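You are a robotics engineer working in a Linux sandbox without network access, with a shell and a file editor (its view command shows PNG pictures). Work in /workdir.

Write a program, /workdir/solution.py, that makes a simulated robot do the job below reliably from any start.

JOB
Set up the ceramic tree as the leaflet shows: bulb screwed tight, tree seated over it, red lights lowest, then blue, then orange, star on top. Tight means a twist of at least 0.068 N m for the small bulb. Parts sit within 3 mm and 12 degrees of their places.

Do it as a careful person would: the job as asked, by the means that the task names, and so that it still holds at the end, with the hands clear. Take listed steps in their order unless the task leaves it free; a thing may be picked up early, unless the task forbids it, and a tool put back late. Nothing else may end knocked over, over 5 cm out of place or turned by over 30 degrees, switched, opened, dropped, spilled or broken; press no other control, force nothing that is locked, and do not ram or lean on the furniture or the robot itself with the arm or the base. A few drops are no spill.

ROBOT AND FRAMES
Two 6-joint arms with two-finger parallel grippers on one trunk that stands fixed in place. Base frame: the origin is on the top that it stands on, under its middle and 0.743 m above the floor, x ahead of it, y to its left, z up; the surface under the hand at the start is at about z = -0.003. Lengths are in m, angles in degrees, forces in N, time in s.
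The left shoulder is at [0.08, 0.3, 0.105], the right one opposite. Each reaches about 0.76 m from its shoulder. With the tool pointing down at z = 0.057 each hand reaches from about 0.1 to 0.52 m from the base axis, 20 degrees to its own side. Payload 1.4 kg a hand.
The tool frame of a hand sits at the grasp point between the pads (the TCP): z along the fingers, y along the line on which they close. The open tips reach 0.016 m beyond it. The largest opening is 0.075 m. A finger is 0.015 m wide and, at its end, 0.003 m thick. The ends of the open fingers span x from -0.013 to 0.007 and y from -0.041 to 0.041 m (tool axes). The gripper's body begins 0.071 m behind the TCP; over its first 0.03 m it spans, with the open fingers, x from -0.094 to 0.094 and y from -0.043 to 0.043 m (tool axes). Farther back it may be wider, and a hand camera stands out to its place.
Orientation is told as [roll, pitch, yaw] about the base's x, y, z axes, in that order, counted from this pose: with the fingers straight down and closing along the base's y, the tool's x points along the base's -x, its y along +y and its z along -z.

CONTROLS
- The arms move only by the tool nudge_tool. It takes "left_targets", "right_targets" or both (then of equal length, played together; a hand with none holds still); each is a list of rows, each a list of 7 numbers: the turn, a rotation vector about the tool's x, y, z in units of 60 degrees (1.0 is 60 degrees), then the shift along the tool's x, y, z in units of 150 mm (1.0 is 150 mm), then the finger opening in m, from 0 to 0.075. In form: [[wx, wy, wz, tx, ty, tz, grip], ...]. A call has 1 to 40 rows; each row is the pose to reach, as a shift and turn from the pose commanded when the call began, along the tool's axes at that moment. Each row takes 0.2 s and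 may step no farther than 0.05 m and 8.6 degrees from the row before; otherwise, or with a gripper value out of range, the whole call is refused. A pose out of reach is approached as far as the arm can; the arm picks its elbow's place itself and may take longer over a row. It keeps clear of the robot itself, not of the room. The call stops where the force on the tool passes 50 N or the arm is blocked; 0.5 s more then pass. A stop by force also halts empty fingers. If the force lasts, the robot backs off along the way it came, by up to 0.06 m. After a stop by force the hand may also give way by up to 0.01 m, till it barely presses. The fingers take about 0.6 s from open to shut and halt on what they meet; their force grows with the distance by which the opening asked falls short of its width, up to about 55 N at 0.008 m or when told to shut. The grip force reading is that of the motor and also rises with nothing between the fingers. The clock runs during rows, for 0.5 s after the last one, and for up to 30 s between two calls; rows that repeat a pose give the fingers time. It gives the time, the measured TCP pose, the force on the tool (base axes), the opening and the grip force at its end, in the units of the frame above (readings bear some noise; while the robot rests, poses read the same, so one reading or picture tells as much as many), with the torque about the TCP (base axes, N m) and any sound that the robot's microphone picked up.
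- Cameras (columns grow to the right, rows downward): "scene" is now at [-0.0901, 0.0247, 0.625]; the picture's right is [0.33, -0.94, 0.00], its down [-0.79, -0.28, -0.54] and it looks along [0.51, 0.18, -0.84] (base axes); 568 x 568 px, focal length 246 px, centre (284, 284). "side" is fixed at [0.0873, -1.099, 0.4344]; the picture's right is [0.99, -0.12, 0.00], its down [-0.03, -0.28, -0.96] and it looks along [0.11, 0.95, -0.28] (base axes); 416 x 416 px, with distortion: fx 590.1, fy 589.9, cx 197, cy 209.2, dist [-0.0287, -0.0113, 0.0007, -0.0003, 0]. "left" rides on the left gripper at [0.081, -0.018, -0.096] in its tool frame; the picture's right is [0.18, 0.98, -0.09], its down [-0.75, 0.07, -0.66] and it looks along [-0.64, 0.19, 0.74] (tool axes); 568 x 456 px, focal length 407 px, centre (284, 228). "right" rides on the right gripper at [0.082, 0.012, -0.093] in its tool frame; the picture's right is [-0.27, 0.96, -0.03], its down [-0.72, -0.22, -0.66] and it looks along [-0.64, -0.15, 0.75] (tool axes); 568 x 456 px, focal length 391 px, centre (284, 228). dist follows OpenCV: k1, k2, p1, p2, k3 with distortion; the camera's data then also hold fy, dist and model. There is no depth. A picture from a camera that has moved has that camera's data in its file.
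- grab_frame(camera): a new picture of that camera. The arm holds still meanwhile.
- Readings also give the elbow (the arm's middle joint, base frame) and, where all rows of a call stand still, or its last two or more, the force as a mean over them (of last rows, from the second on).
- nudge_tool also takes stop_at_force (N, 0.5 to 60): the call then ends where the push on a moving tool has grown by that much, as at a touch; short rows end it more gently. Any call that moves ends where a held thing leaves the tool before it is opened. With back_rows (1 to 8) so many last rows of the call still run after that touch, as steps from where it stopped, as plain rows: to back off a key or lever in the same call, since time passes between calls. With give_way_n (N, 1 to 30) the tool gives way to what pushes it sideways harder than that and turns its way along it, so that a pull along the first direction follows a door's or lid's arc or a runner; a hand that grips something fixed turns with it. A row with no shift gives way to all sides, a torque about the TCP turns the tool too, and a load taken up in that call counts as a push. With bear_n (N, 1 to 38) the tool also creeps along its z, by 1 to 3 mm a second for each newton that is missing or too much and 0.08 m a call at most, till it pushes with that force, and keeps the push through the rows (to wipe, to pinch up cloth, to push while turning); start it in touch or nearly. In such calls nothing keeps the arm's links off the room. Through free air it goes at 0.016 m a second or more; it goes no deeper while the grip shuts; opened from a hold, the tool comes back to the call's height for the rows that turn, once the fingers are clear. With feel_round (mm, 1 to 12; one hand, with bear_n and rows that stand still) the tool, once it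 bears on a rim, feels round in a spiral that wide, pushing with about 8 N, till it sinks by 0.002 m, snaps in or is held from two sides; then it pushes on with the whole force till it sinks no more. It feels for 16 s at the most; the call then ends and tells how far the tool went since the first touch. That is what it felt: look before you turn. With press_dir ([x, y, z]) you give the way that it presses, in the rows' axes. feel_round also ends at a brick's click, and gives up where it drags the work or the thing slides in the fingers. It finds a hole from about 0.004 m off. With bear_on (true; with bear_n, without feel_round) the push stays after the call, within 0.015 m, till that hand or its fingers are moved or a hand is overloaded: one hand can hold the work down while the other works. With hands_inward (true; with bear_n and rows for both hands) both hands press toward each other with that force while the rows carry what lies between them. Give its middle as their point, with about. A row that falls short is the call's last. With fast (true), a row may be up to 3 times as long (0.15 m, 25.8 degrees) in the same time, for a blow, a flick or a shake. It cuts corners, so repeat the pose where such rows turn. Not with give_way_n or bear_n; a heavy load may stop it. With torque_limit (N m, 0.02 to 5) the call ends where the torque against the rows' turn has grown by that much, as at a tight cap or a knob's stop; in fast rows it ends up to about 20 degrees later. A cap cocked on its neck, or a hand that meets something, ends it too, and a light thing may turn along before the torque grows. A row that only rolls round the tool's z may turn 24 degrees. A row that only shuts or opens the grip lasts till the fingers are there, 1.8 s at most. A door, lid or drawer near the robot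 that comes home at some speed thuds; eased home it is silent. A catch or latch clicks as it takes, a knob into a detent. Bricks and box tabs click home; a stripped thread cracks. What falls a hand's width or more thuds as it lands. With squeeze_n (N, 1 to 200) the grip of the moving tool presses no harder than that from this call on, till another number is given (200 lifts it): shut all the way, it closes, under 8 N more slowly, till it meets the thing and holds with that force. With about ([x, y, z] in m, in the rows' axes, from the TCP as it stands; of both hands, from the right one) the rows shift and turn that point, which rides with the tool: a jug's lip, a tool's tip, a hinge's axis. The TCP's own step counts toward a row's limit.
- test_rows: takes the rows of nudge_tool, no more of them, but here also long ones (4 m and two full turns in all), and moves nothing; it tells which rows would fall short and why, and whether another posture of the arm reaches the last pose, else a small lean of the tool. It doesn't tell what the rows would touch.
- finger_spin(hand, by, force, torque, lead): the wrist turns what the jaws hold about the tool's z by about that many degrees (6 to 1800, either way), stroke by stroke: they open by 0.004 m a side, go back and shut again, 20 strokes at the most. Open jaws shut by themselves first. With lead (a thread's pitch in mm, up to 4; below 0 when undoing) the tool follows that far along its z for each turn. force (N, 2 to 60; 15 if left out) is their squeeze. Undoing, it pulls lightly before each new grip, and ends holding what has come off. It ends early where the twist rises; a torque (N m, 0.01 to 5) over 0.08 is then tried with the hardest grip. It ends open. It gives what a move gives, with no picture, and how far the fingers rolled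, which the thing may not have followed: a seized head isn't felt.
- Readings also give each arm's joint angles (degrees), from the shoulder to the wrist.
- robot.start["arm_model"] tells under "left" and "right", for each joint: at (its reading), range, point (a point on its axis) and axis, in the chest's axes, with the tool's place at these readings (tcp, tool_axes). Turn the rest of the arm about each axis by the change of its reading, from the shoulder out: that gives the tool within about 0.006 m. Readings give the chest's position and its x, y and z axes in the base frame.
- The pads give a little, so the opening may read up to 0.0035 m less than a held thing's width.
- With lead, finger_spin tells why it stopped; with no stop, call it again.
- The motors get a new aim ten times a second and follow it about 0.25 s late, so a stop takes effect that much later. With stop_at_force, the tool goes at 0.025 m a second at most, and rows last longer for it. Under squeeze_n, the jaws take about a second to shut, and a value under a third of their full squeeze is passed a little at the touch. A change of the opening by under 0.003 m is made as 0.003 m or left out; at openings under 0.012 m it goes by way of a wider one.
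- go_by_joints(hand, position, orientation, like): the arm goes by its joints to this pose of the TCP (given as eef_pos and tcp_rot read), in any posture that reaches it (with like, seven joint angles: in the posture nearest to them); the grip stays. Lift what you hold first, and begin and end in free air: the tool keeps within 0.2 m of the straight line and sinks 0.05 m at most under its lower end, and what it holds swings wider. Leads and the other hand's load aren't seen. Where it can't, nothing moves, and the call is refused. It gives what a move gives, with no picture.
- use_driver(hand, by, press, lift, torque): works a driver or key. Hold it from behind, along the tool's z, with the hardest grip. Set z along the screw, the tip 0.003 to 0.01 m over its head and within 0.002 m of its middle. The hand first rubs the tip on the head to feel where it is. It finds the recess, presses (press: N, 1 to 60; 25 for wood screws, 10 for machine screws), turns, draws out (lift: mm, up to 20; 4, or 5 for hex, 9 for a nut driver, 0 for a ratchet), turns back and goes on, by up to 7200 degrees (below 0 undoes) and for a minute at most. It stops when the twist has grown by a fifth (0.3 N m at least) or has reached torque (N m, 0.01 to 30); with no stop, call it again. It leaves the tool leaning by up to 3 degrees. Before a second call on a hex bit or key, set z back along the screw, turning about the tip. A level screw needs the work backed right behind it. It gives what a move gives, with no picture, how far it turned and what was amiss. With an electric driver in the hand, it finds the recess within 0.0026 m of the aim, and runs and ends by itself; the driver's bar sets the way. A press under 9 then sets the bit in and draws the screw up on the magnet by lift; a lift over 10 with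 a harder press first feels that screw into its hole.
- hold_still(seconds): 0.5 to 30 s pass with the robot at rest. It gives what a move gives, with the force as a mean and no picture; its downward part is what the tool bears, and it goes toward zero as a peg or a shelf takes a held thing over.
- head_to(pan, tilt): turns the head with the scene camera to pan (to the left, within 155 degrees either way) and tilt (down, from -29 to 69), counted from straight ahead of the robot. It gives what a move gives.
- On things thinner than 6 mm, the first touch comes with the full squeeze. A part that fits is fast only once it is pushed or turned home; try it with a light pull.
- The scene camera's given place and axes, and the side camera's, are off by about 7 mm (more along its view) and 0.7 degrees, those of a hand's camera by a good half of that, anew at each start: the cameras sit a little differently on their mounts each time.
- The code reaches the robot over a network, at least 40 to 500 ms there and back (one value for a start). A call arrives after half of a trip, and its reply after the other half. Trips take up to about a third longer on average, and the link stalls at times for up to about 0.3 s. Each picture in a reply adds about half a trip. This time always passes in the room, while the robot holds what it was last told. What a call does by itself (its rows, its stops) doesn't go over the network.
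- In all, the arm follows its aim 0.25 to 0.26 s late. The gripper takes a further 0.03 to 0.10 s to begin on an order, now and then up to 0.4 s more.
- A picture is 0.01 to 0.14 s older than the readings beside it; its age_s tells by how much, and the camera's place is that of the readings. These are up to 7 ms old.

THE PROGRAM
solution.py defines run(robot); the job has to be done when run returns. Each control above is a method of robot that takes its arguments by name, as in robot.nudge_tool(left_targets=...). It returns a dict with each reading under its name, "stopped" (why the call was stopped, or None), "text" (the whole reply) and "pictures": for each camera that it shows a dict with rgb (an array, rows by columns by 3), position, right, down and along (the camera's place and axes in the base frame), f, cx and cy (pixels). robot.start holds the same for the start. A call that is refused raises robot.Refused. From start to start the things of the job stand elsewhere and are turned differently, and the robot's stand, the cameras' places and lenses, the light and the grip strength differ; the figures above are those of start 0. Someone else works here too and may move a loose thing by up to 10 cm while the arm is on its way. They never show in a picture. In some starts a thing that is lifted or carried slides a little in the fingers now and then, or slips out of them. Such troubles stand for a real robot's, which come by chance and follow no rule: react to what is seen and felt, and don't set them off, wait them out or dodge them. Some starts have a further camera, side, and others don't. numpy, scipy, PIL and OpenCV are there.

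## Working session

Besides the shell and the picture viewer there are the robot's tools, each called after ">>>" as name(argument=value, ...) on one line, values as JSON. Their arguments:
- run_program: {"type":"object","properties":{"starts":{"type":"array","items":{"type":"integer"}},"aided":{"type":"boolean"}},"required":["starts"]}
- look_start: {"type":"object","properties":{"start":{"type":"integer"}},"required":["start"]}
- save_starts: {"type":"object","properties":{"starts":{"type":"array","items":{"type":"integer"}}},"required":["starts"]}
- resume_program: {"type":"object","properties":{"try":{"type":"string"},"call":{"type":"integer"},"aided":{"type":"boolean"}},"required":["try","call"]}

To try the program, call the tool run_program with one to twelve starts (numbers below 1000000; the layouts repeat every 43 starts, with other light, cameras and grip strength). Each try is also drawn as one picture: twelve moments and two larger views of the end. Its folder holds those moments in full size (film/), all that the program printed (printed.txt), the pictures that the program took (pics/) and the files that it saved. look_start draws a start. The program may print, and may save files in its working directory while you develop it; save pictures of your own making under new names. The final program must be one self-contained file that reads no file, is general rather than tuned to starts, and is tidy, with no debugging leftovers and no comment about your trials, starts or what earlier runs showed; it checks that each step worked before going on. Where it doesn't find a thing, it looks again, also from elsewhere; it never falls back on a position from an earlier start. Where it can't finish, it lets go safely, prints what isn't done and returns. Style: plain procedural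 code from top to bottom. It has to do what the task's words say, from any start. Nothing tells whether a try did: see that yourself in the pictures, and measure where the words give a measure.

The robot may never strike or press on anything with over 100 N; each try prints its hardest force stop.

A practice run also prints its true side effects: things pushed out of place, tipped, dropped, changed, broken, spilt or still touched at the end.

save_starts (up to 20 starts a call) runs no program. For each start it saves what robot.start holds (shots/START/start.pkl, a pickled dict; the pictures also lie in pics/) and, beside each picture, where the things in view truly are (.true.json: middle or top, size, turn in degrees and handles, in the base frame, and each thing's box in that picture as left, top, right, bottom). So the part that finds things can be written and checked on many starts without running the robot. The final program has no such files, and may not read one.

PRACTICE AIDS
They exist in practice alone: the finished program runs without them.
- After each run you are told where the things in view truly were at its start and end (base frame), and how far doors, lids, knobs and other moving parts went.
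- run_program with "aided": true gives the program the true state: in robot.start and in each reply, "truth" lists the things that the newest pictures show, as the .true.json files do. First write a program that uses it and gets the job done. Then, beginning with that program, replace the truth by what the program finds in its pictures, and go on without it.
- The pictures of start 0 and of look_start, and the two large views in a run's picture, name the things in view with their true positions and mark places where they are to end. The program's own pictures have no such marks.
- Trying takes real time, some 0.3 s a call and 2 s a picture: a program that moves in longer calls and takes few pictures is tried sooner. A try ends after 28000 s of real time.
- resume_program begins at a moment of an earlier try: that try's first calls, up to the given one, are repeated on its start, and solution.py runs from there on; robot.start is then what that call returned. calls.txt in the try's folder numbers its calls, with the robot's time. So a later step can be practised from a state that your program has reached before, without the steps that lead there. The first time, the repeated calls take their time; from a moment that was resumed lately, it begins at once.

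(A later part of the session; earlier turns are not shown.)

```bash
cd /workdir && cat src/a_head.py src/b_kin.py src/c_shapes.py src/d_plan.py
```

```text
"""Sets up the ceramic tree: bulb, tree, red, blue and orange lights, star."""
import functools
import itertools

import cv2
import numpy as np
from scipy import ndimage
from scipy.optimize import linear_sum_assignment
from scipy.spatial import ConvexHull
from scipy.spatial.transform import Rotation

MM = 0.001
DEG = np.pi / 180
UP = np.array([0.0, 0.0, 1.0])
SIDE = {"left": 1, "right": -1}
OTHER = {"left": "right", "right": "left"}


class Record:
    """Some named values."""

    def __init__(self, **values):
        vars(self).update(values)


class Trouble(Exception):
    """A step did not go as planned."""


S = Record()  # all that is known about the robot and the room


# ---------------------------------------------------------------- geometry

def unit(v):
    return np.asarray(v) / (np.linalg.norm(v, axis=-1, keepdims=True) + 1e-12)


def wrap(angle, period=2 * np.pi):
    return (angle + period / 2) % period - period / 2


def turn(axis, angle):
    """4x4 turn(s) about the x, y or z axis (0, 1, 2)."""
    angle = np.asarray(angle, float)
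    T = np.zeros(angle.shape + (4, 4))
    i, j = (axis + 1) % 3, (axis + 2) % 3
    T[..., axis, axis] = T[..., 3, 3] = 1
    T[..., i, i] = T[..., j, j] = np.cos(angle)
    T[..., j, i] = np.sin(angle)
    T[..., i, j] = -T[..., j, i]
    return T


def shift(x, y, z):
    """4x4 shift(s)."""
    v = np.stack(np.broadcast_arrays(x, y, z), -1)
    T = np.zeros(v.shape[:-1] + (4, 4)) + np.eye(4)
    T[..., :3, 3] = v
    return T


def small_move(v):
    """4x4 move(s) from a shift and a rotation vector."""
    v = np.asarray(v, float)
    T = shift(v[..., 0], v[..., 1], v[..., 2])
    T[..., :3, :3] = Rotation.from_rotvec(v[..., 3:6]).as_matrix()
    return T


def move_size(T):
    """The shift and rotation vector of 4x4 move(s)."""
    return np.concatenate([T[..., :3, 3], Rotation.from_matrix(T[..., :3, :3]).as_rotvec()], -1)


inv = np.linalg.inv


def carry(T, points):
    """Points (n, 3) carried by move(s) T."""
    return np.asarray(points, float) @ np.swapaxes(T[..., :3, :3], -1, -2) + T[..., None, :3, 3]


def scaled(T, factor):
    """The move(s) T with the shift made longer by a factor."""
    return shift(*np.moveaxis(T[..., :3, 3] * (np.asarray(factor)[..., None] - 1), -1, 0)) @ T


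def point_of(T, point):
    return carry(T, [point])[..., 0, :]


def heading(v):
    return np.arctan2(v[..., 1], v[..., 0])


def length(v):
    return np.linalg.norm(v, axis=-1)


def angle_between(a, b):
    return np.arccos(np.clip((unit(a) * unit(b)).sum(-1), -1, 1))


def doubt_of(mm, degrees, frame=np.eye(4)):
    """The covariance of a small move that has these spreads in the given frame."""
    A = move_size(frame @ small_move(np.eye(6) * 1e-6) @ inv(frame)).T / 1e-6
    return A @ np.diag(np.r_[np.ones(3) * mm * MM, np.ones(3) * degrees * DEG] ** 2) @ A.T


# ---------------------------------------------------------------- the arms
# Joint angles are kept in radians, with the same signs for both arms.

TOOL = shift(0.044, 0, 0.1663)  # from the wrist's centre to the TCP
LOWEST = np.array([-145, -88, 2, -88, -84, -118]) * DEG
HIGHEST = np.array([145, 118, 175, 88, 84, 118]) * DEG


def shoulder(hand):
    return np.array([0.06, 0.3 * SIDE[hand], 0.105])


def plain_links(foot, q):
    """The frames of the six links and of the TCP, for a faultless arm whose shoulder has the frame foot."""
    frames = [foot @ turn(2, q[..., 0])]
    steps = [((0.02, 0, 0), 1), ((0, 0, 0.264), 1), ((-0.06, 0, 0.245), 1), ((0, 0, 0.074), 0), ((0, 0, 0), 2)]
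    for j, (offset, axis) in enumerate(steps):
        frames.append(frames[-1] @ shift(*offset) @ turn(axis, q[..., j + 1]))
    return frames + [frames[-1] @ TOOL]


def plain_joints(foot, T):
    """The joint angles that put a faultless arm's TCP at pose(s) T; NaN where it is out of reach."""
    T = inv(foot) @ T
    wrist = (T @ inv(TOOL))[..., :3, 3]
    yaw = heading(wrist)
    M = turn(2, -yaw) @ T
    lean = -np.arcsin(np.clip(M[..., 1, 2], -1, 1))
    roll = np.arctan2(M[..., 1, 0], M[..., 1, 1])
    pitch = np.arctan2(M[..., 0, 2], M[..., 2, 2]) % (2 * np.pi)
    x = np.hypot(wrist[..., 0], wrist[..., 1]) - 0.02 - 0.074 * np.sin(pitch)
    z = wrist[..., 2] - 0.074 * np.cos(pitch)
    upper, fore = 0.264, np.hypot(0.06, 0.245)
    c = (x * x + z * z - upper ** 2 - fore ** 2) / (2 * upper * fore)
    bend = np.arccos(np.where(np.abs(c) <= 1, c, np.nan))
    lift = np.arctan2(x, z) - np.arctan2(fore * np.sin(bend), upper + fore * np.cos(bend))
    elbow = bend + np.arctan2(0.06, 0.245)
    return np.stack([yaw, lift, elbow, pitch - lift - elbow, lean, roll], -1)


def joint_loads(q):
    """The torque of the arm's own weight on each joint, in N m."""
    fore, pitch = q[..., 1] + q[..., 2], q[..., 1] + q[..., 2] + q[..., 3]
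    wrist = (1.0 + 0.67 * np.cos(q[..., 4])) * np.sin(pitch) - 0.23 * np.cos(pitch)
    elbow = wrist + 4.7 * np.sin(fore) - 1.4 * np.cos(fore)
    lift, lean = elbow + 8.25 * np.sin(q[..., 1]), 0.67 * np.sin(q[..., 4]) * np.cos(pitch)
    return np.stack([0 * lift, lift, elbow, wrist, lean, 0 * lift], -1)


def joint_room(q):
    """How far the arm is from a joint's end, from being stretched, or from having its wrist over the shoulder."""
    fore, pitch = q[..., 1] + q[..., 2], q[..., 1] + q[..., 2] + q[..., 3]
    out = 0.02 + 0.264 * np.sin(q[..., 1]) - 0.06 * np.cos(fore) + 0.245 * np.sin(fore) + 0.074 * np.sin(pitch)
    room = np.minimum(np.minimum(q - LOWEST, HIGHEST - q).min(-1), q[..., 2] - 24 * DEG)
    return np.nan_to_num(np.minimum(np.minimum(room, pitch - 20 * DEG), 4 * (out - 0.06)), nan=-1.0)



# ---------------------------------------------------------------- shapes
# Each thing is a set of convex parts, in mm from its foot. The set's true size is measured as one factor.

def lathe(profile, at=(0, 0, 0), count=32):
    a = np.arange(count) * 2 * np.pi / count
    return np.concatenate([np.c_[r * np.cos(a), r * np.sin(a), np.full(count, z)] for r, z in profile]) + at


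def oblong(half_x, half_y, z, count=1):
    t, one = np.linspace(-1, 1, count, endpoint=False), np.ones(count)
    return np.c_[half_x * np.r_[t, one, -t, -one], half_y * np.r_[-one, t, one, -t], np.full(4 * count, z)]


def part(corners, colour, weight=1.0, reverse=0.0, solid=True):
    """weight: how much its edges count; reverse: how much they count with any other kind of contrast."""
    corners = np.asarray(corners, float) * MM
    middle = (corners.min(0) + corners.max(0)) / 2
    planes = np.unique(ConvexHull(corners).equations.round(7), axis=0) if solid else None
    return Record(corners=corners, colour=colour, weight=weight, reverse=reverse, planes=planes,
                           middle=middle, radius=length(corners - middle).max())


def round_about(radius, z, first):
    return [(radius * np.cos(a), radius * np.sin(a), z) for a in (first + 90 * np.arange(4)) * DEG]


LIGHTS = ("red", "blue", "orange")
CUPS = {"red": round_about(71.3, 19.7, 45), "blue": round_about(57.4, 64.7, 0), "orange": round_about(42.3, 109.9, 45)}
BRANCHES = [(0, 50, 66, 33), (45, 94, 53, 22), (90, 136, 38, 14), (134, 163, 24, 10)]  # two heights, two radii
BOARD = np.array([87.9, 94.9, 15.2])  # half its width and depth, and its height
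HOLES = [((i - 1.5) * 41.9, (j - 1.5) * 41.9, BOARD[2]) for i in range(4) for j in range(3)]
STAR_HOLE, BULB_HOLE = (21, 73, BOARD[2]), (-63, 73, BOARD[2])
STEM = [(1.1, 0), (1.95, 0.9), (2.35, 2.2), (2.35, 11.3)]
HEAD = [(5.7, 11.3), (6.2, 17), (6.2, 22), (5.7, 27), (4.5, 32), (2.85, 36), (1.2, 38.8)]
THREAD = [(1.6, 0), (5.95, 4.2), (5.95, 14.6)]
GLASS = [(6, 14.6), (10.9, 28), (11.1, 33), (10.1, 39), (8.45, 45), (5.95, 50), (3.85, 53.3)]
MIDDLE = {"tree": 90, "base": 20, "board": 8, "star": 38.5, "bulb": 32, **dict.fromkeys(LIGHTS, 22)}
GIRTH = {"tree": 10.4, "star": 5.8, "bulb": 11.1, **dict.fromkeys(LIGHTS, 6.2)}  # half its width where it is held


def tree_shape():
    parts = []
    for cup in sum(CUPS.values(), []):
        parts += [part(lathe([(7.8, -12.2), (7.8, 0)], cup), "white", reverse=0.4),
                  part(lathe([(3.75, 0)], cup), "dark", 0.6, solid=False)]
    parts += [part(lathe([(10.4, 163.3), (10.4, 187)]), "green", 0.7, reverse=0.3),
              part(lathe([(3.85, 187)]), "dark", 0.4, solid=False)]
    return parts + [part(lathe([(r0 - 3, z0 + 1), (r1 - 1.5, z1)], count=12), "green", 0)
                    for z0, z1, r0, r1 in BRANCHES]


def base_shape():
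    return [part(lathe([(61.2, 5.9), (61.2, 7.5), (57.6, 13)], count=64), "white", 0.6, reverse=0.2),
            part(lathe([(51.5, 16), (46, 29.5)], count=64), "white", reverse=0.2),
            part(np.r_[oblong(22, 22, 34.7), oblong(19, 19, 38.9)], "crease", 0.5, reverse=0.15),
            part(lathe([(10.4, 38.9), (10.4, 43)]), "brass"), part(lathe([(7.6, 43)]), "dark", 0.3, solid=False)]


def board_shape():
    slab = part(np.r_[oblong(*BOARD[:2], 0, 7), oblong(*BOARD, 7)], "wood")
    return [slab] + [part(lathe([(2.8, 0)], hole, 16), "dark", solid=False) for hole in HOLES]


def star_shape():
    parts = [part(lathe(STEM), "yellow"), part(lathe([(5.5, 11.3), (5.5, 30)]), "yellow")]
    for point in np.arange(5) * 72:
        corners = [(23.2, point), (10.2, point + 36), (10.2, point - 36), (9.2, point + 180)]
        parts.append(part([(r * np.sin(a * DEG), y, 38.5 + r * np.cos(a * DEG))
                           for r, a in corners for y in (-5.8, 5.8)], "yellow"))
    return parts


def hand_shape(opening):
    """The fingers and the gripper's body in the tool's frame."""
    tip = [(7, 0, 16), (-4.7, 0, 16), (7, 2.9, 16.6), (-4.7, 2.5, 16.6)]
    knee = [(7.2, 0.75, -10.5), (-28.3, 0.75, -10.5), (7, 7.7, -10.5), (-28.3, 6.4, -10.5)]
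    root = [(7.3, 3.55, -52), (7.1, 25, -52), (-56.8, 3.15, -40), (-56.8, 18, -40)]
    rail = [(x, y, z) for x, z in [(9, -66), (-94, -66), (-94, -50)] for y in (3, 25)]
    parts = [part(np.r_[oblong(50, 43, -62), oblong(50, 43, -85)] + (-43, 0, 0), "dark", 0)]
    for side in (1, -1):
        for corners, weight in [(tip + knee, 1), (knee + root, 0.3), (root + rail, 0)]:
            parts.append(part((np.array(corners) + (0, opening / 2 / MM, 0)) * (1, side, 1), "dark", weight))
    return parts


SHAPES = {"tree": tree_shape(), "base": base_shape(), "board": board_shape(), "star": star_shape(),
          "bulb": [part(lathe(THREAD), "brass", 0.7, reverse=0.7), part(lathe(GLASS), "white", reverse=1)],
          **{colour: [part(lathe(STEM), colour), part(lathe(HEAD), colour)] for colour in LIGHTS}}

# ---------------------------------------------------------------- keeping clear
# The arm is a set of balls; the room is a list of rods, boxes and upright cones.

def row_of_balls(a, b, radius, count):
    return np.c_[np.linspace(a, b, count), np.full(count, radius)]


def wrapped(balls):
    """One convex shape round some balls."""
    return [part(np.concatenate([lathe([(0, -r), (r, -r / 2), (r, r / 2), (0, r)], at, 6) for *at, r in balls / MM]),
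                 "dark", 0)]


ARM_BALLS = {
    1: row_of_balls((0, 0, 0.11), (0, 0, 0.264), 0.052, 4),
    2: np.r_[row_of_balls((-0.06, 0, 0.05), (-0.06, 0, 0.2), 0.04, 5), [(-0.06, 0, 0.245, 0.05)]],
    3: np.array([(0, 0, 0.035, 0.04), (-0.065, 0, 0.074, 0.046), (-0.05, 0, 0.04, 0.036)]),
    5: np.r_[row_of_balls((0, 0, -0.005), (0, 0, 0.065), 0.039, 4), [(-0.035, 0, 0.068, 0.027)],
             [(x, y, 0.094, 0.022) for x in (-0.039, -0.013, 0.013, 0.039) for y in (-0.03, 0, 0.03)]],
}
ARM_SHAPES = {k: wrapped(balls) for k, balls in ARM_BALLS.items()}
# One finger as balls in mm: x, distance from the pad, z, radius.
FINGER_BALLS = MM * np.array([
    (5, 1.5, 14, 2.2), (1.5, 1.5, 14, 2.2), (-2, 1.5, 14, 2.2), (4.5, 2, 9, 2.8), (-1, 2, 9, 2.8), (-6.5, 2, 9, 2.8),
    (4, 2.7, 3, 3.5), (-4, 2.7, 3, 3.5), (-11, 2.7, 3, 3.5), (3, 3.7, -4, 4.7), (-7, 3.7, -4, 4.7),
    (-16, 3.7, -4, 4.7), (2, 5, -13, 6.5), (-10, 5, -13, 6.5), (-22, 5, -13, 6.5), (1, 7, -24, 9),
    (-15, 7, -24, 9), (-30, 7, -24, 9), (-2, 9.5, -38, 12), (-24, 9.5, -38, 12), (-44, 9.5, -38, 12),
    (-4, 12, -55, 16), (-32, 12, -55, 16), (-62, 12, -53, 17), (-84, 12, -59, 18)])


def camera_balls(hand):
    case = point_of(mount_of(hand), (0, 0, -0.015))
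    return np.r_[row_of_balls((0, case[1] / 3, -0.12), case, 0.015, 5)[:-1], [(*case, 0.027)]]


def hand_balls(hand, opening):
    """Balls for the fingers, the camera and its stalk, in the tool's frame."""
    finger = FINGER_BALLS + (0, opening / 2, 0, 0)
    balls = np.r_[finger, finger * (1, -1, 1, 1), camera_balls(hand)]
    balls[:, 3] += 0.02 * length(balls[:, [0, 2]] - (0, 0.014))  # the farther from the tips, the less exactly it goes
    return balls


def robot_balls(hand, q, opening, load=None):
    """Centres (..., n, 3) and radii of the balls of an arm and of what it holds."""
    frames = links(hand, q)
    groups = [(frames[k], balls) for k, balls in ARM_BALLS.items()] + [(frames[6], hand_balls(hand, opening))]
    if load is not None:
        groups.append((frames[6], load))
    return (np.concatenate([carry(T, balls[:, :3]) for T, balls in groups], -2),
            np.concatenate([balls[:, 3] for _, balls in groups]))


def rod(a, b, radius):
    a, b = np.asarray(a, float), np.asarray(b, float)
    return "rod", (a + b) / 2, np.linalg.norm(b - a) / 2 + radius, (a, b, radius)


def box(T, half):
    return "box", T[:3, 3], np.linalg.norm(half), (inv(T), np.asarray(half, float))


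def cone(foot, height, r_low, r_high):
    return "cone", foot + UP * height / 2, np.hypot(height / 2, max(r_low, r_high)), (foot, height, r_low, r_high)


def distance_to(solid, p):
    kind, _, _, size = solid
    if kind == "rod":
        a, b, radius = size
        t = np.clip((p - a) @ (b - a) / ((b - a) @ (b - a) + 1e-12), 0, 1)
        return np.linalg.norm(p - a - t[:, None] * (b - a), axis=1) - radius
    if kind == "box":
        out = np.abs(carry(size[0], p)) - size[1]
        return np.linalg.norm(np.maximum(out, 0), axis=1) + np.minimum(out.max(1), 0)
    foot, height, r_low, r_high = size
    r, z = np.hypot(p[:, 0] - foot[0], p[:, 1] - foot[1]) - r_low, p[:, 2] - foot[2]
    dr = r_high - r_low
    t = np.clip((r * dr + z * height) / (dr * dr + height * height), 0, 1)
    side = np.hypot(r - t * dr, z - t * height)
    top, bottom = np.hypot(np.maximum(r - dr, 0), z - height), np.hypot(np.maximum(r, 0), z)
    inside = (z > 0) & (z < height) & (r < dr * z / height)
    return np.minimum(side, np.minimum(top, bottom)) * np.where(inside, -1, 1)


def clearance(hand, q, solids, opening, load=None, tip_slack=0.0, far=0.03):
    """The least gap (up to far) between the arm at each posture and the solids or the table.

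    tip_slack is added to the gap between the fingertips and the table."""
    centres, radii = robot_balls(hand, np.atleast_2d(q), opening, load)
    count = len(centres)
    p, r = centres.reshape(-1, 3), np.tile(radii, count)
    gap = p[:, 2] - table_height() - r
    gap = np.minimum(gap + np.where((r < 0.004) & (gap > 0), tip_slack, 0), far)
    for solid in solids:
        middle, reach = solid[1], solid[2] + far
        near = np.flatnonzero(np.abs(p[:, 2] - middle[2]) < reach + r)
        near = near[((p[near] - middle) ** 2).sum(1) < (reach + r[near]) ** 2]
        if len(near):
            gap[near] = np.minimum(gap[near], distance_to(solid, p[near]) - r[near])
    own = len(ARM_BALLS[1]) + len(ARM_BALLS[2]) + len(ARM_BALLS[3])
    trunk = np.concatenate([centres[:, :3], np.broadcast_to(shoulder(hand) - UP * 0.01, (count, 1, 3))], 1)
    between = np.linalg.norm(centres[:, own:, None] - trunk[:, None], axis=-1).min(2) - radii[own:] - 0.062
    return np.minimum(gap.reshape(count, -1).min(1), between.min(1))


def parked(hand):
    return np.array([25 * SIDE[hand], -40, 100, 50, 0, 0]) * DEG


def robot_solids(hand):
    """The parts of the robot that this arm has to keep clear of."""
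    other = OTHER[hand]
    frames = links(other, S.arm[other].joints if S.arm[other].busy else parked(other))
    solids = [rod((0.03, 0, 0), (0.03, 0, 0.06), 0.065), rod((0.02, 0, 0.06), (-0.13, 0, 0.62), 0.045),
              rod((-0.11, 0, 0.62), (-0.11, 0, 0.66), 0.09)]
    for side in SIDE:
        solids.append(box(shift(0.06, shoulder(side)[1], 0), (0.04, 0.102, 0.021)))
    solids.append(rod(shoulder(other) - UP * 0.08, shoulder(other), 0.075))
    for k, a, b, radius in [(1, (0, 0, 0), (0, 0, 0.264), 0.065), (2, (-0.05, 0, 0.03), (-0.06, 0, 0.245), 0.06),
                            (3, (-0.06, 0, 0.07), (0, 0, 0.06), 0.06), (5, (0, 0, 0), (0, 0, 0.1), 0.085),
                            (6, (0, -0.035, -0.005), (0, 0.035, -0.005), 0.04),
                            (6, (0, 0, -0.115), (0.09, 0, -0.11), 0.05)]:
        solids.append(rod(point_of(frames[k], a), point_of(frames[k], b), radius))
    return solids


REACH = np.array([0.45, 0.45, 0.4, 0.27, 0.2, 0.14])  # how far the hand goes for a radian of each joint


def between_postures(a, b, step):
    count = int(np.ceil(np.linalg.norm((b - a) * REACH) / step)) + 1
    return np.linspace(a, b, max(count, 2))


def find_way(hand, start, goal, solids, opening, load=None, margin=0.016):
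    """A list of postures from start to goal along which the arm keeps clear."""
    ends = clearance(hand, np.array([start, goal]), solids, opening, load)

    def is_free(a, b):
        for step in (0.06, 0.012):
            q = between_postures(a, b, step)
            need = np.full(len(q), margin)
            for end, gap in zip((start, goal), ends):
                need = np.minimum(need, gap - 0.002 + 0.15 * np.linalg.norm((q - end) * REACH, axis=1))
            if (clearance(hand, q, solids, opening, load) < need).any():
                return False
        return True

    def way(a, b):
        return length((a - b) * (REACH + 0.15))

    if is_free(start, goal):
        return [start, goal]
    from_start, to_goal = [], []
    for spread in (0.12, 0.25, 0.45, 0.7):
        share = S.random.uniform(-0.1, 1.1, (150, 1)) + S.random.normal(0, spread / 2, (150, 6))
        vias = start + np.clip(share, 0, 1) * (goal - start) + S.random.normal(0, spread * 0.6, (150, 6))
        vias[:, 1:3] -= S.random.uniform(0, spread * 1.3, (150, 2))
        vias = vias[joint_room(vias) > 2 * DEG]
        vias = vias[clearance(hand, vias, solids, opening, load) > margin + 0.006] if len(vias) else vias
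        for via in vias[np.argsort(way(start, vias) + way(vias, goal))][:25]:
            first, second = is_free(start, via), is_free(via, goal)
            if first and second:
                return [start, via, goal]
            if first:
                from_start.append(via)
            if second:
                to_goal.append(via)
        pairs = sorted(((a, b) for a in from_start for b in to_goal),
                       key=lambda v: way(start, v[0]) + way(*v) + way(v[1], goal))
        for a, b in pairs[:40]:
            if is_free(a, b):
                return [start, a, b, goal]
    raise Trouble("no free way for the %s arm" % hand)
```

```bash
cd /workdir && cat src/e_edges.py src/f_world.py
```

```text
# ---------------------------------------------------------------- fitting shapes to pictures

# Weights on log red, green and blue that make a colour stand out from what is round it.
STANDS_OUT = {"white": (0.5, -0.1, 0.6), "dark": (-0.35, -0.35, -0.3), "red": (1, -1, 0), "blue": (-1, 0.1, 0.9),
              "orange": (1.1, -0.5, -0.6), "yellow": (0.2, 0.8, -1), "green": (-1, 0.6, -0.3),
              "brass": (0.5, 0.2, -1), "wood": (1.5, -1, -0.5), "crease": (1.6, 1.6, 1.6)}
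ANY_CHANGE = np.float32([(0.33, 0.34, 0.33), (1.4, -1.4, 0), (0.6, 0.6, -1.2)]).T


def make_view(picture):
    rgb = np.asarray(picture["rgb"], np.float32)
    return Record(rgb=rgb, log=np.log(cv2.GaussianBlur(rgb, (0, 0), 0.7) + 14), f=picture["f"],
                           middle=np.array([picture["cx"], picture["cy"]]) - 0.5)


def pixels(view, points):
    """Where points in the camera's frame lie in its picture."""
    return points[..., :2] / np.maximum(points[..., 2:], 1e-3) * view.f + view.middle


def rays(view, uv):
    uv = (np.asarray(uv, float) - view.middle) / view.f
    return unit(np.concatenate([uv, np.ones(uv.shape[:-1] + (1,))], -1))


def in_picture(view, uv, border=3):
    return ((uv > border) & (uv < np.array(view.rgb.shape[1::-1]) - 1 - border)).all(-1)


def sample(image, uv):
    uv = uv.astype(np.float32)
    flat = uv.reshape(len(uv), -1, 2)
    values = cv2.remap(image, flat, None, cv2.INTER_LINEAR, borderMode=cv2.BORDER_REPLICATE)
    return values.reshape(uv.shape[:-1] + image.shape[2:])


def ray_entry(part, eye, points, pad):
    """Where the rays from eye (0) through points (1) enter a convex part; inf where they miss."""
    entry = np.full(len(points), np.inf)
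    off = np.linalg.norm(np.cross(unit(points - eye), part.middle - eye), axis=1)
    near = np.flatnonzero(off < part.radius + pad)
    a = part.planes[:, :3] @ eye + part.planes[:, 3] - pad
    slope = (points[near] - eye) @ part.planes[:, :3].T + 1e-12
    t = -a / slope
    enter, leave = np.where(slope < 0, t, 0).max(1), np.where(slope > 0, t, np.inf).min(1)
    entry[near] = np.where(enter < leave, enter, np.inf)
    return entry


def outline(view, parts, T, others=(), spacing=3.0):
    """The visible edge points of a shape that T carries into the camera's frame.

    others lists what may hide it, each as (parts, T, margin)."""
    points, normals, owner = [np.zeros((0, 3))], [np.zeros((0, 2))], [np.zeros(0, int)]
    for k, part in enumerate(parts):
        corners = part.corners[carry(T, part.corners)[:, 2] > 0.03]
        if not part.weight or len(corners) < 3:
            continue
        uv = pixels(view, carry(T, corners))
        a = cv2.convexHull(uv.astype(np.float32), returnPoints=False)[:, 0]
        b = np.roll(a, -1)
        side = uv[b] - uv[a]
        length = np.linalg.norm(side, axis=1) + 1e-9
        ends = np.cumsum(length)
        count = int(np.clip(ends[-1] / spacing, 10, 40 + min(ends[-1], 3000) / 12))
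        at = (np.arange(count) + 0.5) / count * ends[-1]
        e = np.searchsorted(ends, at)
        share = ((ends[e] - at) / length[e])[:, None]
        points.append(corners[a[e]] * share + corners[b[e]] * (1 - share))
        normals.append(unit(side[e][:, ::-1] * (1, -1)))
        owner.append(np.full(count, k))
    points, normals, owner = np.concatenate(points), np.concatenate(normals), np.concatenate(owner)
    seen = carry(T, points)
    beside = seen + np.c_[normals, np.zeros(len(seen))] * seen[:, 2:] / view.f
    keep = in_picture(view, pixels(view, seen))
    eye, own_beside = inv(T)[:3, 3], carry(inv(T), beside)
    colours = np.array([part.colour for part in parts])[owner]
    for k, part in enumerate(parts):
        if part.planes is not None:
            entry = ray_entry(part, eye, own_beside, 0.0)
            keep &= (owner == k) | ~((entry < 0.992) | (np.isfinite(entry) & (colours == part.colour)))
    for other_parts, other_T, pad in others:
        eye, there = inv(other_T)[:3, 3], carry(inv(other_T), beside)
        for part in other_parts:
            if part.planes is not None:
                entry = ray_entry(part, eye, there, pad)
                keep &= ~((entry < 0.99) | (np.isfinite(entry) & (colours == part.colour) & (colours != "white")))
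    owner = owner[keep]
    return Record(points=points[keep], normals=normals[keep], owner=owner,
                           mix=np.array([STANDS_OUT[part.colour] for part in parts], np.float32)[owner],
                           reverse=np.array([part.reverse for part in parts])[owner],
                           weight=np.array([part.weight for part in parts])[owner])


def edge_strength(view, edges, uv, width=1.3):
    """How well the picture at uv (n, ..., 2) shows each edge, from 0 to 1."""
    spread = (slice(None),) + (None,) * (uv.ndim - 2)
    step = width * edges.normals[spread]
    change = sample(view.log, uv - step) - sample(view.log, uv + step)
    fall = (change * edges.mix[spread]).sum(-1)
    loose = edges.reverse > 0
    fall[loose] = np.maximum(fall[loose], (length(change[loose] @ ANY_CHANGE) - 0.02) * edges.reverse[spread][loose])
    return fall / (np.abs(fall) + 0.15)


def pixel_slopes(view, T, points):
    """The pixels of a shape's points, and how they change with a small move of the shape."""
    moved = pixels(view, carry(T @ small_move(np.eye(7, 6, -1) * 1e-5), points))
    return moved[0], np.moveaxis(moved[1:] - moved[0], 0, -1) / 1e-5


def rough_fit(view, edges, T, doubt):
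    """The move within the doubt that lays the outline best on the picture, to a pixel or two."""
    uv, J = pixel_slopes(view, T, edges.points)
    whole = J.mean(0)
    spread = whole @ doubt @ whole.T + 0.1 * np.eye(2)
    gain = doubt @ whole.T @ inv(spread)
    draws = np.random.default_rng(0).normal(size=(300, 6)) * np.linspace(0, 1.2, 300)[:, None] ** 0.4
    bends = draws @ np.linalg.cholesky(doubt).T @ (np.eye(6) - gain @ whole).T
    rank = np.arange(len(uv)) - np.searchsorted(edges.owner, edges.owner)
    starts = np.flatnonzero(rank % 12 == 0)
    slopes = np.add.reduceat(J, starts) / np.diff(np.r_[starts, len(uv)])[:, None, None]
    cells = np.clip(np.round(np.einsum("gij,kj->kgi", slopes, bends) / 2), -7, 7).astype(int)
    cells, first = np.unique(cells, axis=0, return_index=True)
    reach, extra = int(np.clip(1.5 * np.sqrt(spread.diagonal().max()), 2, 36)), np.abs(cells).max()
    line = 2.0 * np.arange(-reach - extra, reach + extra + 1)
    moves = np.stack(np.meshgrid(line, line, indexing="ij"), -1)
    strength = edge_strength(view, edges, uv[:, None, None] + moves) * edges.weight[:, None, None]
    maps = np.add.reduceat(strength, starts) / edges.weight.sum()
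    windows = np.lib.stride_tricks.sliding_window_view(maps, (2 * reach + 1,) * 2, (1, 2))
    moves = moves[extra:len(line) - extra, extra:len(line) - extra]
    scores = sum(windows[g, cells[:, g, 0] + extra, cells[:, g, 1] + extra] for g in range(len(starts)))
    scores -= 0.004 * (((moves @ inv(spread)) * moves).sum(-1) + 0.3 * (draws[first] ** 2).sum(1)[:, None, None])
    k, i, j = np.unravel_index(scores.argmax(), scores.shape)
    return bends[first[k]] + gain @ moves[i, j]


def find_edges(view, edges, T, reach):
    """For each outline point, how far outward its edge lies, how clear it is, and if its inside is the brighter."""
    uv = pixels(view, carry(T, edges.points))
    n = edges.normals
    along = n[:, ::-1] * (1, -1)
    across = np.array([-1.0, 0, 1])[:, None, None] * along[:, None, None]
    offsets = np.arange(-reach, reach + 0.1, 0.5)
    strength = edge_strength(view, edges, uv[:, None, None] + across + offsets[:, None] * n[:, None, None]).mean(1)
    strength /= 1.001 - strength
    peak = (strength * np.exp(-0.5 * (offsets / reach) ** 2)).argmax(1)
    offset, clear = offsets[peak], strength[np.arange(len(uv)), peak]
    clear = np.where((peak > 0) & (peak < len(offsets) - 1), clear, 0)
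    window = np.linspace(-2.5, 2.5, 11)
    for _ in range(2):
        line = uv[:, None, None] + across + (offset[:, None, None] + window)[..., None] * n[:, None, None]
        colour = sample(view.rgb, line).mean(1)
        inner, outer = colour[:, :2].mean(1), colour[:, -2:].mean(1)
        change = inner - outer
        grey = unit(inner + outer + 1)
        way = change - 0.7 * grey * (change * grey).sum(1, keepdims=True)
        share = ((colour - outer[:, None]) * way[:, None]).sum(-1) / ((change * way).sum(1)[:, None] + 1e-3)
        offset = offset + np.clip(0.5 * share[:, 1:-1].sum(1) - 2.25, -1, 1)
    brighter = np.tanh(5 * np.log((inner.sum(1) + 30) / (outer.sum(1) + 30)))
    return (uv * n).sum(1) + offset, np.clip((clear - 0.25) / 0.9, 0, 1), brighter


def fit_shape(view, parts, T, doubt, others=()):
    """Fits a shape's pose in the camera's frame, from T with covariance doubt (a move in the shape's frame).

    Gives the pose, what the picture alone says about it, and the share of the outline that was found."""
    edges = outline(view, parts, T, others)
    if len(edges.points) < 12:
        return None
    prior = np.zeros((7, 7))
    prior[:6, :6], prior[6, 6] = inv(doubt), 1 / 0.25 ** 2
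    x = np.r_[rough_fit(view, edges, T, doubt), 0]  # the move, and how many pixels too wide bright things look
    for search, noise in ((5.0, 2.5), (3.5, 1.2), (2.5, 0.7), (2.0, 0.5)):
        edges = outline(view, parts, T @ small_move(x), others)
        if len(edges.points) < 12:
            return None
        found, clear, brighter = find_edges(view, edges, T @ small_move(x), search)
        for _ in range(4):
            uv, J = pixel_slopes(view, T @ small_move(x), edges.points)
            J = np.c_[(J * edges.normals[..., None]).sum(1), brighter]
            miss = found - (uv * edges.normals).sum(1) - x[6] * J[:, 6]
            weight = edges.weight * clear / (1 + (miss / noise) ** 2) ** 2
            told = J.T @ (J * weight[:, None])
            x += np.linalg.solve(told + prior, J.T @ (weight * miss) - prior @ x)
    told[6, 6] += prior[6, 6]
    told = told[:6, :6] - np.outer(told[:6, 6], told[6, :6]) / told[6, 6]
    hit = (clear > 0.15) & (np.abs(miss) < 1.2)
    return Record(pose=T @ small_move(x), move=x[:6], told=told, pull=(told + prior[:6, :6]) @ x[:6],
                           share=edges.weight @ hit / edges.weight.sum(), count=edges.weight @ hit,
                           surprise=x[:6] @ prior[:6, :6] @ x[:6], edges=edges, hit=hit, found=found, clear=clear, wide=x[6])



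# ---------------------------------------------------------------- what is where
# One Kalman filter holds the faults of the arms and cameras, the table's height, the size of the set
# and the pose of each thing. Every outline that is found in a picture improves all of them.

def new_unknowns(spread, mean=0.0):
    slot = len(S.x) + np.arange(len(spread))
    S.x = np.r_[S.x, np.zeros(len(spread)) + mean]
    S.P = np.pad(S.P, (0, len(spread)))
    S.P[slot, slot] = np.square(spread)
    return slot


def with_changes():
    """The unknowns, followed by copies with each one changed a little."""
    return S.x + 1e-6 * np.eye(len(S.x) + 1, len(S.x), -1)


def pose_slopes(poses):
    """How a pose, worked out for with_changes(), moves in its own frame with each unknown."""
    return move_size(inv(poses[0]) @ poses[1:]).T / 1e-6


def learn(slopes, told, pull):
    """Takes in a measurement, given as its information matrix and that times its miss."""
    gain = S.P @ slopes.T @ inv(np.eye(len(told)) + told @ slopes @ S.P @ slopes.T)
    S.x = S.x + gain @ pull
    S.P = S.P - gain @ told @ slopes @ S.P
    S.P = (S.P + S.P.T) / 2


def assume_zero(values, spread):
    """Takes in that some values, worked out for with_changes(), are about zero."""
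    told = np.eye(values.shape[1]) / np.square(spread)
    learn((values[1:] - values[0]).T / 1e-6, told, -told @ values[0])


def table_height(x=None):
    return (S.x if x is None else x)[..., 0]


def size(x=None):
    return (S.x if x is None else x)[..., 1]


def joint_faults(hand, q, x):
    """How far the joints truly are from their readings q."""
    arm, load = S.arm[hand], joint_loads(q)
    return (x[..., arm.offset] + x[..., arm.drift] + x[..., arm.gain] * q + x[..., arm.sag] * load
            + x[..., arm.hang] * np.tanh(load / 0.1) + x[..., arm.play] * arm.last_way)


def links(hand, q, x=None):
    """The true frames of the links and the TCP at joint readings q."""
    x = S.x if x is None else x
    return plain_links(shift(*shoulder(hand)) @ small_move(x[..., S.arm[hand].foot]), q + joint_faults(hand, q, x))


def tool_at(hand, q=None, x=None):
    return links(hand, S.arm[hand].joints if q is None else q, x)[-1]


def joints_for(hand, T):
    """The joint readings at which the TCP truly has pose(s) T."""
    true = q = plain_joints(shift(*shoulder(hand)) @ small_move(S.x[S.arm[hand].foot]), T)
    for _ in range(3):
        q = true - joint_faults(hand, q, S.x)
    return q


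def mount_of(hand, x=None):
    """The hand camera's pose in the tool's frame."""
    return S.arm[hand].bracket @ small_move((S.x if x is None else x)[..., S.arm[hand].mount])


def camera_at(camera, x=None):
    if camera in SIDE:
        return tool_at(camera, x=x) @ mount_of(camera, x)
    return S.head @ small_move((S.x if x is None else x)[..., S.head_fault])


def footing(thing, x):
    """A thing, or a seat for one, rides on the table (None), on a hand, or on another thing."""
    if thing.on is None:
        return shift(0, 0, table_height(x)) @ thing.anchor
    if thing.on in SIDE:
        return tool_at(thing.on, x=x) @ thing.anchor
    return pose_of(thing.on, x) @ scaled(thing.anchor, size(x))


def pose_of(thing, x=None):
    x = S.x if x is None else x
    return footing(thing, x) @ small_move(x[..., thing.slot])


def tie(slot, poses):
    """Makes six unknowns stand for the doubt about a pose that was worked out for with_changes()."""
    slopes = pose_slopes(poses)
    S.x[slot] = 0
    S.P[slot] = slopes @ S.P
    S.P[:, slot] = S.P @ slopes.T


def ride_on(thing, carrier):
    """Gives a thing another carrier, leaving it where it is."""
    x = with_changes()
    poses = pose_of(thing, x)
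    thing.on, thing.anchor = carrier, np.eye(4)
    thing.anchor = scaled(inv(footing(thing, S.x)) @ poses[0], 1 / size() if carrier in S.things else 1)
    tie(thing.slot, inv(footing(thing, x)) @ poses)


def spot_on(thing, point):
    """Where a point of a thing's shape (in mm) is."""
    return point_of(pose_of(thing), np.asarray(point) * MM * size())


def set_pose(thing, on, anchor, doubt):
    thing.on, thing.anchor = on, anchor
    S.x[thing.slot] = S.P[thing.slot] = S.P[:, thing.slot] = 0
    unsettle(thing, doubt)


def unsettle(thing, doubt):
    S.P[np.ix_(thing.slot, thing.slot)] += doubt


def free_slot():
    slot = S.spare_slots.pop() if S.spare_slots else new_unknowns(np.zeros(6))
    S.x[slot] = S.P[slot] = S.P[:, slot] = 0
    return slot


def new_thing(kind, on, anchor, doubt):
    thing = Record(number=next(S.numbers), kind=kind, slot=free_slot(), tries=0, misses=0, sure=True)
    set_pose(thing, on, anchor, doubt)
    S.things.append(thing)
    return thing


def forget(thing):
    S.things = [other for other in S.things if other is not thing]
    S.spare_slots.append(thing.slot)
    for rider in riders(thing):
        forget(rider)


def riders(carrier):
    return [thing for thing in S.things if thing.on == carrier]


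def all_of(*kinds):
    return [thing for thing in S.things if thing.kind in kinds]


def the(kind):
    if not all_of(kind):
        raise Trouble("the %s was not found" % kind)
    return all_of(kind)[0]


def told_tool_pose(reply, hand):
    T = shift(*reply[hand + "_eef_pos"])
    T[:3, :3] = Rotation.from_euler("xyz", reply[hand + "_tcp_rot"], degrees=True).as_matrix() * (-1, 1, -1)
    return T


def told_camera_pose(picture):
    T = shift(*picture["position"])
    T[:3, :3] = Rotation.from_matrix(np.array([picture[axis] for axis in ("right", "down", "along")]).T).as_matrix()
    return T


def begin_arm(hand, start):
    T = told_tool_pose(start, hand)
    S.arm[hand] = arm = Record(
        aim=T, joints=plain_joints(shift(*shoulder(hand)), T), last_way=np.zeros(6),
        usual_lag=np.ones((2, 6)), lag=np.ones((2, 6)), busy=False,
        grip=0.075, opening=start[hand + "_gripper_width"], view=make_view(start["pictures"][hand]),
        bracket=inv(T) @ told_camera_pose(start["pictures"][hand]),
        offset=new_unknowns(np.array([1, 1, 1.5, 2, 1.5, 1.5]) * DEG),
        drift=new_unknowns(DRIFT), gain=new_unknowns(np.full(6, 0.004)),
        sag=new_unknowns(np.array([0, 0.06, 0.12, 0.3, 0.4, 0]) * DEG, np.array([0, 0.03, 0.06, 0.38, 0.35, 0]) * DEG),
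        hang=new_unknowns(np.full(6, 0.15 * DEG), 0.12 * DEG),
        play=new_unknowns(np.full(6, 0.08 * DEG), -np.array([0.1, 0.04, 0.02, 0.03, 0.04, 0.13]) * DEG),
        foot=new_unknowns([12 * MM, 8 * MM, 6 * MM, 0.4 * DEG, 0.8 * DEG, 0.7 * DEG], [0, 0, 0, 0, -0.8 * DEG, 0]),
        mount=new_unknowns([3 * MM, 3 * MM, 6 * MM, 0.3 * DEG, 0.3 * DEG, 0.3 * DEG]))
    for swing in (0, -50 * DEG * SIDE[hand]):
        q = np.array([swing, 25 * DEG, 90 * DEG, 65 * DEG, 0, 0])
        told = plain_links(shift(*shoulder(hand)), q)[-1]
        assume_zero((tool_at(hand, q, with_changes()) - told)[:, :3, 3], 6 * MM)


DRIFT = np.array([0.12, 0.1, 0.1, 0.15, 0.15, 0.2]) * DEG  # joint faults that change with the posture


def begin(robot):
    S.robot, S.random, S.numbers = robot, np.random.default_rng(0), itertools.count()
    S.x, S.P, S.arm, S.things, S.spare_slots = np.zeros(0), np.zeros((0, 0)), {}, [], []
    S.leaflet, S.bottles, S.lost_at, S.at_work, S.tight = None, [], [], None, False
    new_unknowns([5 * MM, 0.045], [-5 * MM, 1])
    bulb, star, light = new_unknowns([0.015] * 3, 1)
    S.own_size = {"bulb": bulb, "star": star, **dict.fromkeys(LIGHTS, light)}
    S.head_fault = new_unknowns([5 * MM, 5 * MM, 10 * MM, 0.5 * DEG, 0.5 * DEG, 0.5 * DEG])
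    S.head = told_camera_pose(robot.start["pictures"]["scene"])
    for hand in SIDE:
        begin_arm(hand, robot.start)


def note_joints(hand, reply):
    arm = S.arm[hand]
    q = (np.delete(reply[hand + "_joint angles"], 2) - (0, 0, 0, 0, 90, 0)) * DEG
    q[[0, 4, 5]] *= -SIDE[hand]
    poses = plain_links(shift(*shoulder(hand)), q + 1e-6 * np.eye(7, 6, -1))[-1]
    noise = np.repeat([0.1 * MM, 0.05 * DEG], 3)
    J, miss = pose_slopes(poses) / noise[:, None], move_size(inv(poses[0]) @ told_tool_pose(reply, hand)) / noise
    q += np.linalg.solve(J.T @ J + np.eye(6) / (0.035 * DEG) ** 2, J.T @ miss)
    moved = q - arm.joints
    kept = np.exp(-np.abs(moved).max() / (25 * DEG) - 0.1 * np.tanh(np.abs(moved) / (0.5 * DEG)) - 0.01)
    S.x[arm.drift] *= kept
    S.P[arm.drift] *= kept[:, None]
    S.P[:, arm.drift] *= kept
    S.P[arm.drift, arm.drift] += (1 - kept ** 2) * DRIFT ** 2
    arm.last_way = np.clip(arm.last_way + np.where(np.abs(moved) > 0.06 * DEG, moved, 0) / (0.2 * DEG), -1, 1)
    arm.joints, arm.width = q, reply[hand + "_gripper_width"]
    arm.opening = max([arm.width] + [width_of(thing.kind, inv(thing.anchor)) for thing in riders(hand)])


# ---------------------------------------------------------------- looking

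LANDMARKS = ("board", "tree", "base")


def middle_of(thing):
    return shift(0, 0, MIDDLE[thing.kind] * MM)


def take_picture(camera):
    picture = S.robot.grab_frame(camera=camera)["pictures"][camera]
    view = make_view(picture)
    if camera not in SIDE:
        S.head = told_camera_pose(picture)
    view.camera, view.pose, view.slot, view.robot = camera, camera_at(camera), None, robot_parts(camera)
    return view


def keep_view(view):
    """Puts the camera's pose into the filter, so that the view stays of use when the camera has moved on."""
    view.pose, view.slot = camera_at(view.camera), free_slot()
    tie(view.slot, camera_at(view.camera, with_changes()))
    return view


def robot_parts(camera):
    """The robot's own shapes, each with its pose in the camera's frame and a margin."""
    shapes, back = [], inv(camera_at(camera))
    for hand in SIDE:
        frames = links(hand, S.arm[hand].joints)
        shapes.append((hand_shape(S.arm[hand].opening), back @ frames[6], (1.2 if hand == camera else 4) * MM))
        if hand != camera:
            shapes += [(parts, back @ frames[k], 0) for k, parts in ARM_SHAPES.items()]
            shapes.append((wrapped(camera_balls(hand)), back @ frames[6], 0))
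    return shapes


def as_seen(view, pose, x=None):
    """A pose in the camera's frame, in the shapes' own scale."""
    x = S.x if x is None else x
    camera = camera_at(view.camera, x) if view.slot is None else view.pose @ small_move(x[..., view.slot])
    return scaled(inv(camera) @ pose, 1 / size(x))


def hiders(view, thing=None):
    """All that may hide a thing in a picture, for outline()."""
    others = [(parts, np.diag([1 / size()] * 3 + [1]) @ T, margin) for parts, T, margin in view.robot]
    for other in S.things:
        if other is not thing:
            holder = thing is not None and other is thing.on or other.kind == "board"
            others.append((SHAPES[other.kind], as_seen(view, pose_of(other)), (-0.3 if holder else 1) * MM))
    return others


def covered(view, shapes):
    """The pixels that these shapes (as from hiders) cover."""
    mask = np.zeros(view.rgb.shape[:2], np.uint8)
    for parts, T, _ in shapes:
        for piece in parts:
            corners = carry(T, piece.corners)
            if (corners[:, 2] > 0.01).sum() > 2:
                uv = np.clip(pixels(view, corners[corners[:, 2] > 0.01]), -3000, 3000)
                cv2.fillConvexPoly(mask, cv2.convexHull(uv.round().astype(np.int32)), 1)
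    return mask


def learn_from_fit(slopes, fit, floor):
    """floor: the part of the doubt that no number of edge points removes."""
    trust = inv(np.eye(6) + fit.told @ floor)
    learn(slopes, trust @ fit.told, trust @ fit.pull)


def match(view, thing, extra=0.0):
    """Fits a thing near where it is believed to be; extra is doubt on top of what the filter has."""
    middle = (as_seen(view, pose_of(thing)) @ middle_of(thing))[:3, 3]
    if middle[2] < 0.04 or not in_picture(view, pixels(view, middle), -250 if thing.kind in LANDMARKS else 0):
        return None
    x = with_changes()
    poses = as_seen(view, pose_of(thing, x), x)
    if thing.kind in S.own_size:
        poses = scaled(poses, 1 / x[:, S.own_size[thing.kind]])
    slopes = pose_slopes(poses)
    slack = doubt_of(0.15, 0.12 if thing.kind in LANDMARKS else 0.7, middle_of(thing))
    fit = fit_shape(view, SHAPES[thing.kind], poses[0], slopes @ S.P @ slopes.T + extra + slack, hiders(view, thing))
    if fit is not None:
        fit.slopes, fit.slack = slopes, slack
    return fit


def track(view, thing, extra=0.0):
    """True if the picture shows the thing about where it was believed to be; None if it could not show it."""
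    thing.fit = fit = match(view, thing, extra)
    S.fits.append((thing.kind, fit))  # DEV
    if fit is None or fit.edges.weight.sum() < (40 if thing.kind in LANDMARKS else 14):
        return None
    if fit.share < (0.55 if thing.kind in LANDMARKS else 0.68) or fit.surprise > 30:
        return False
    unsettle(thing, extra)
    learn_from_fit(fit.slopes, fit, fit.slack)
    return True


def find_fingers(hand):
    """Measures how the hand's camera sits, from the fingers in its picture."""
    view = take_picture(hand)
    poses = inv(mount_of(hand, with_changes()))
    slopes = pose_slopes(poses)
    fit = fit_shape(view, hand_shape(S.arm[hand].opening), poses[0], slopes @ S.P @ slopes.T + doubt_of(0.2, 0.05))
    if fit is None or fit.share < 0.7:
        return False
    learn_from_fit(slopes, fit, doubt_of(0.25, 0.15))
    return True
```

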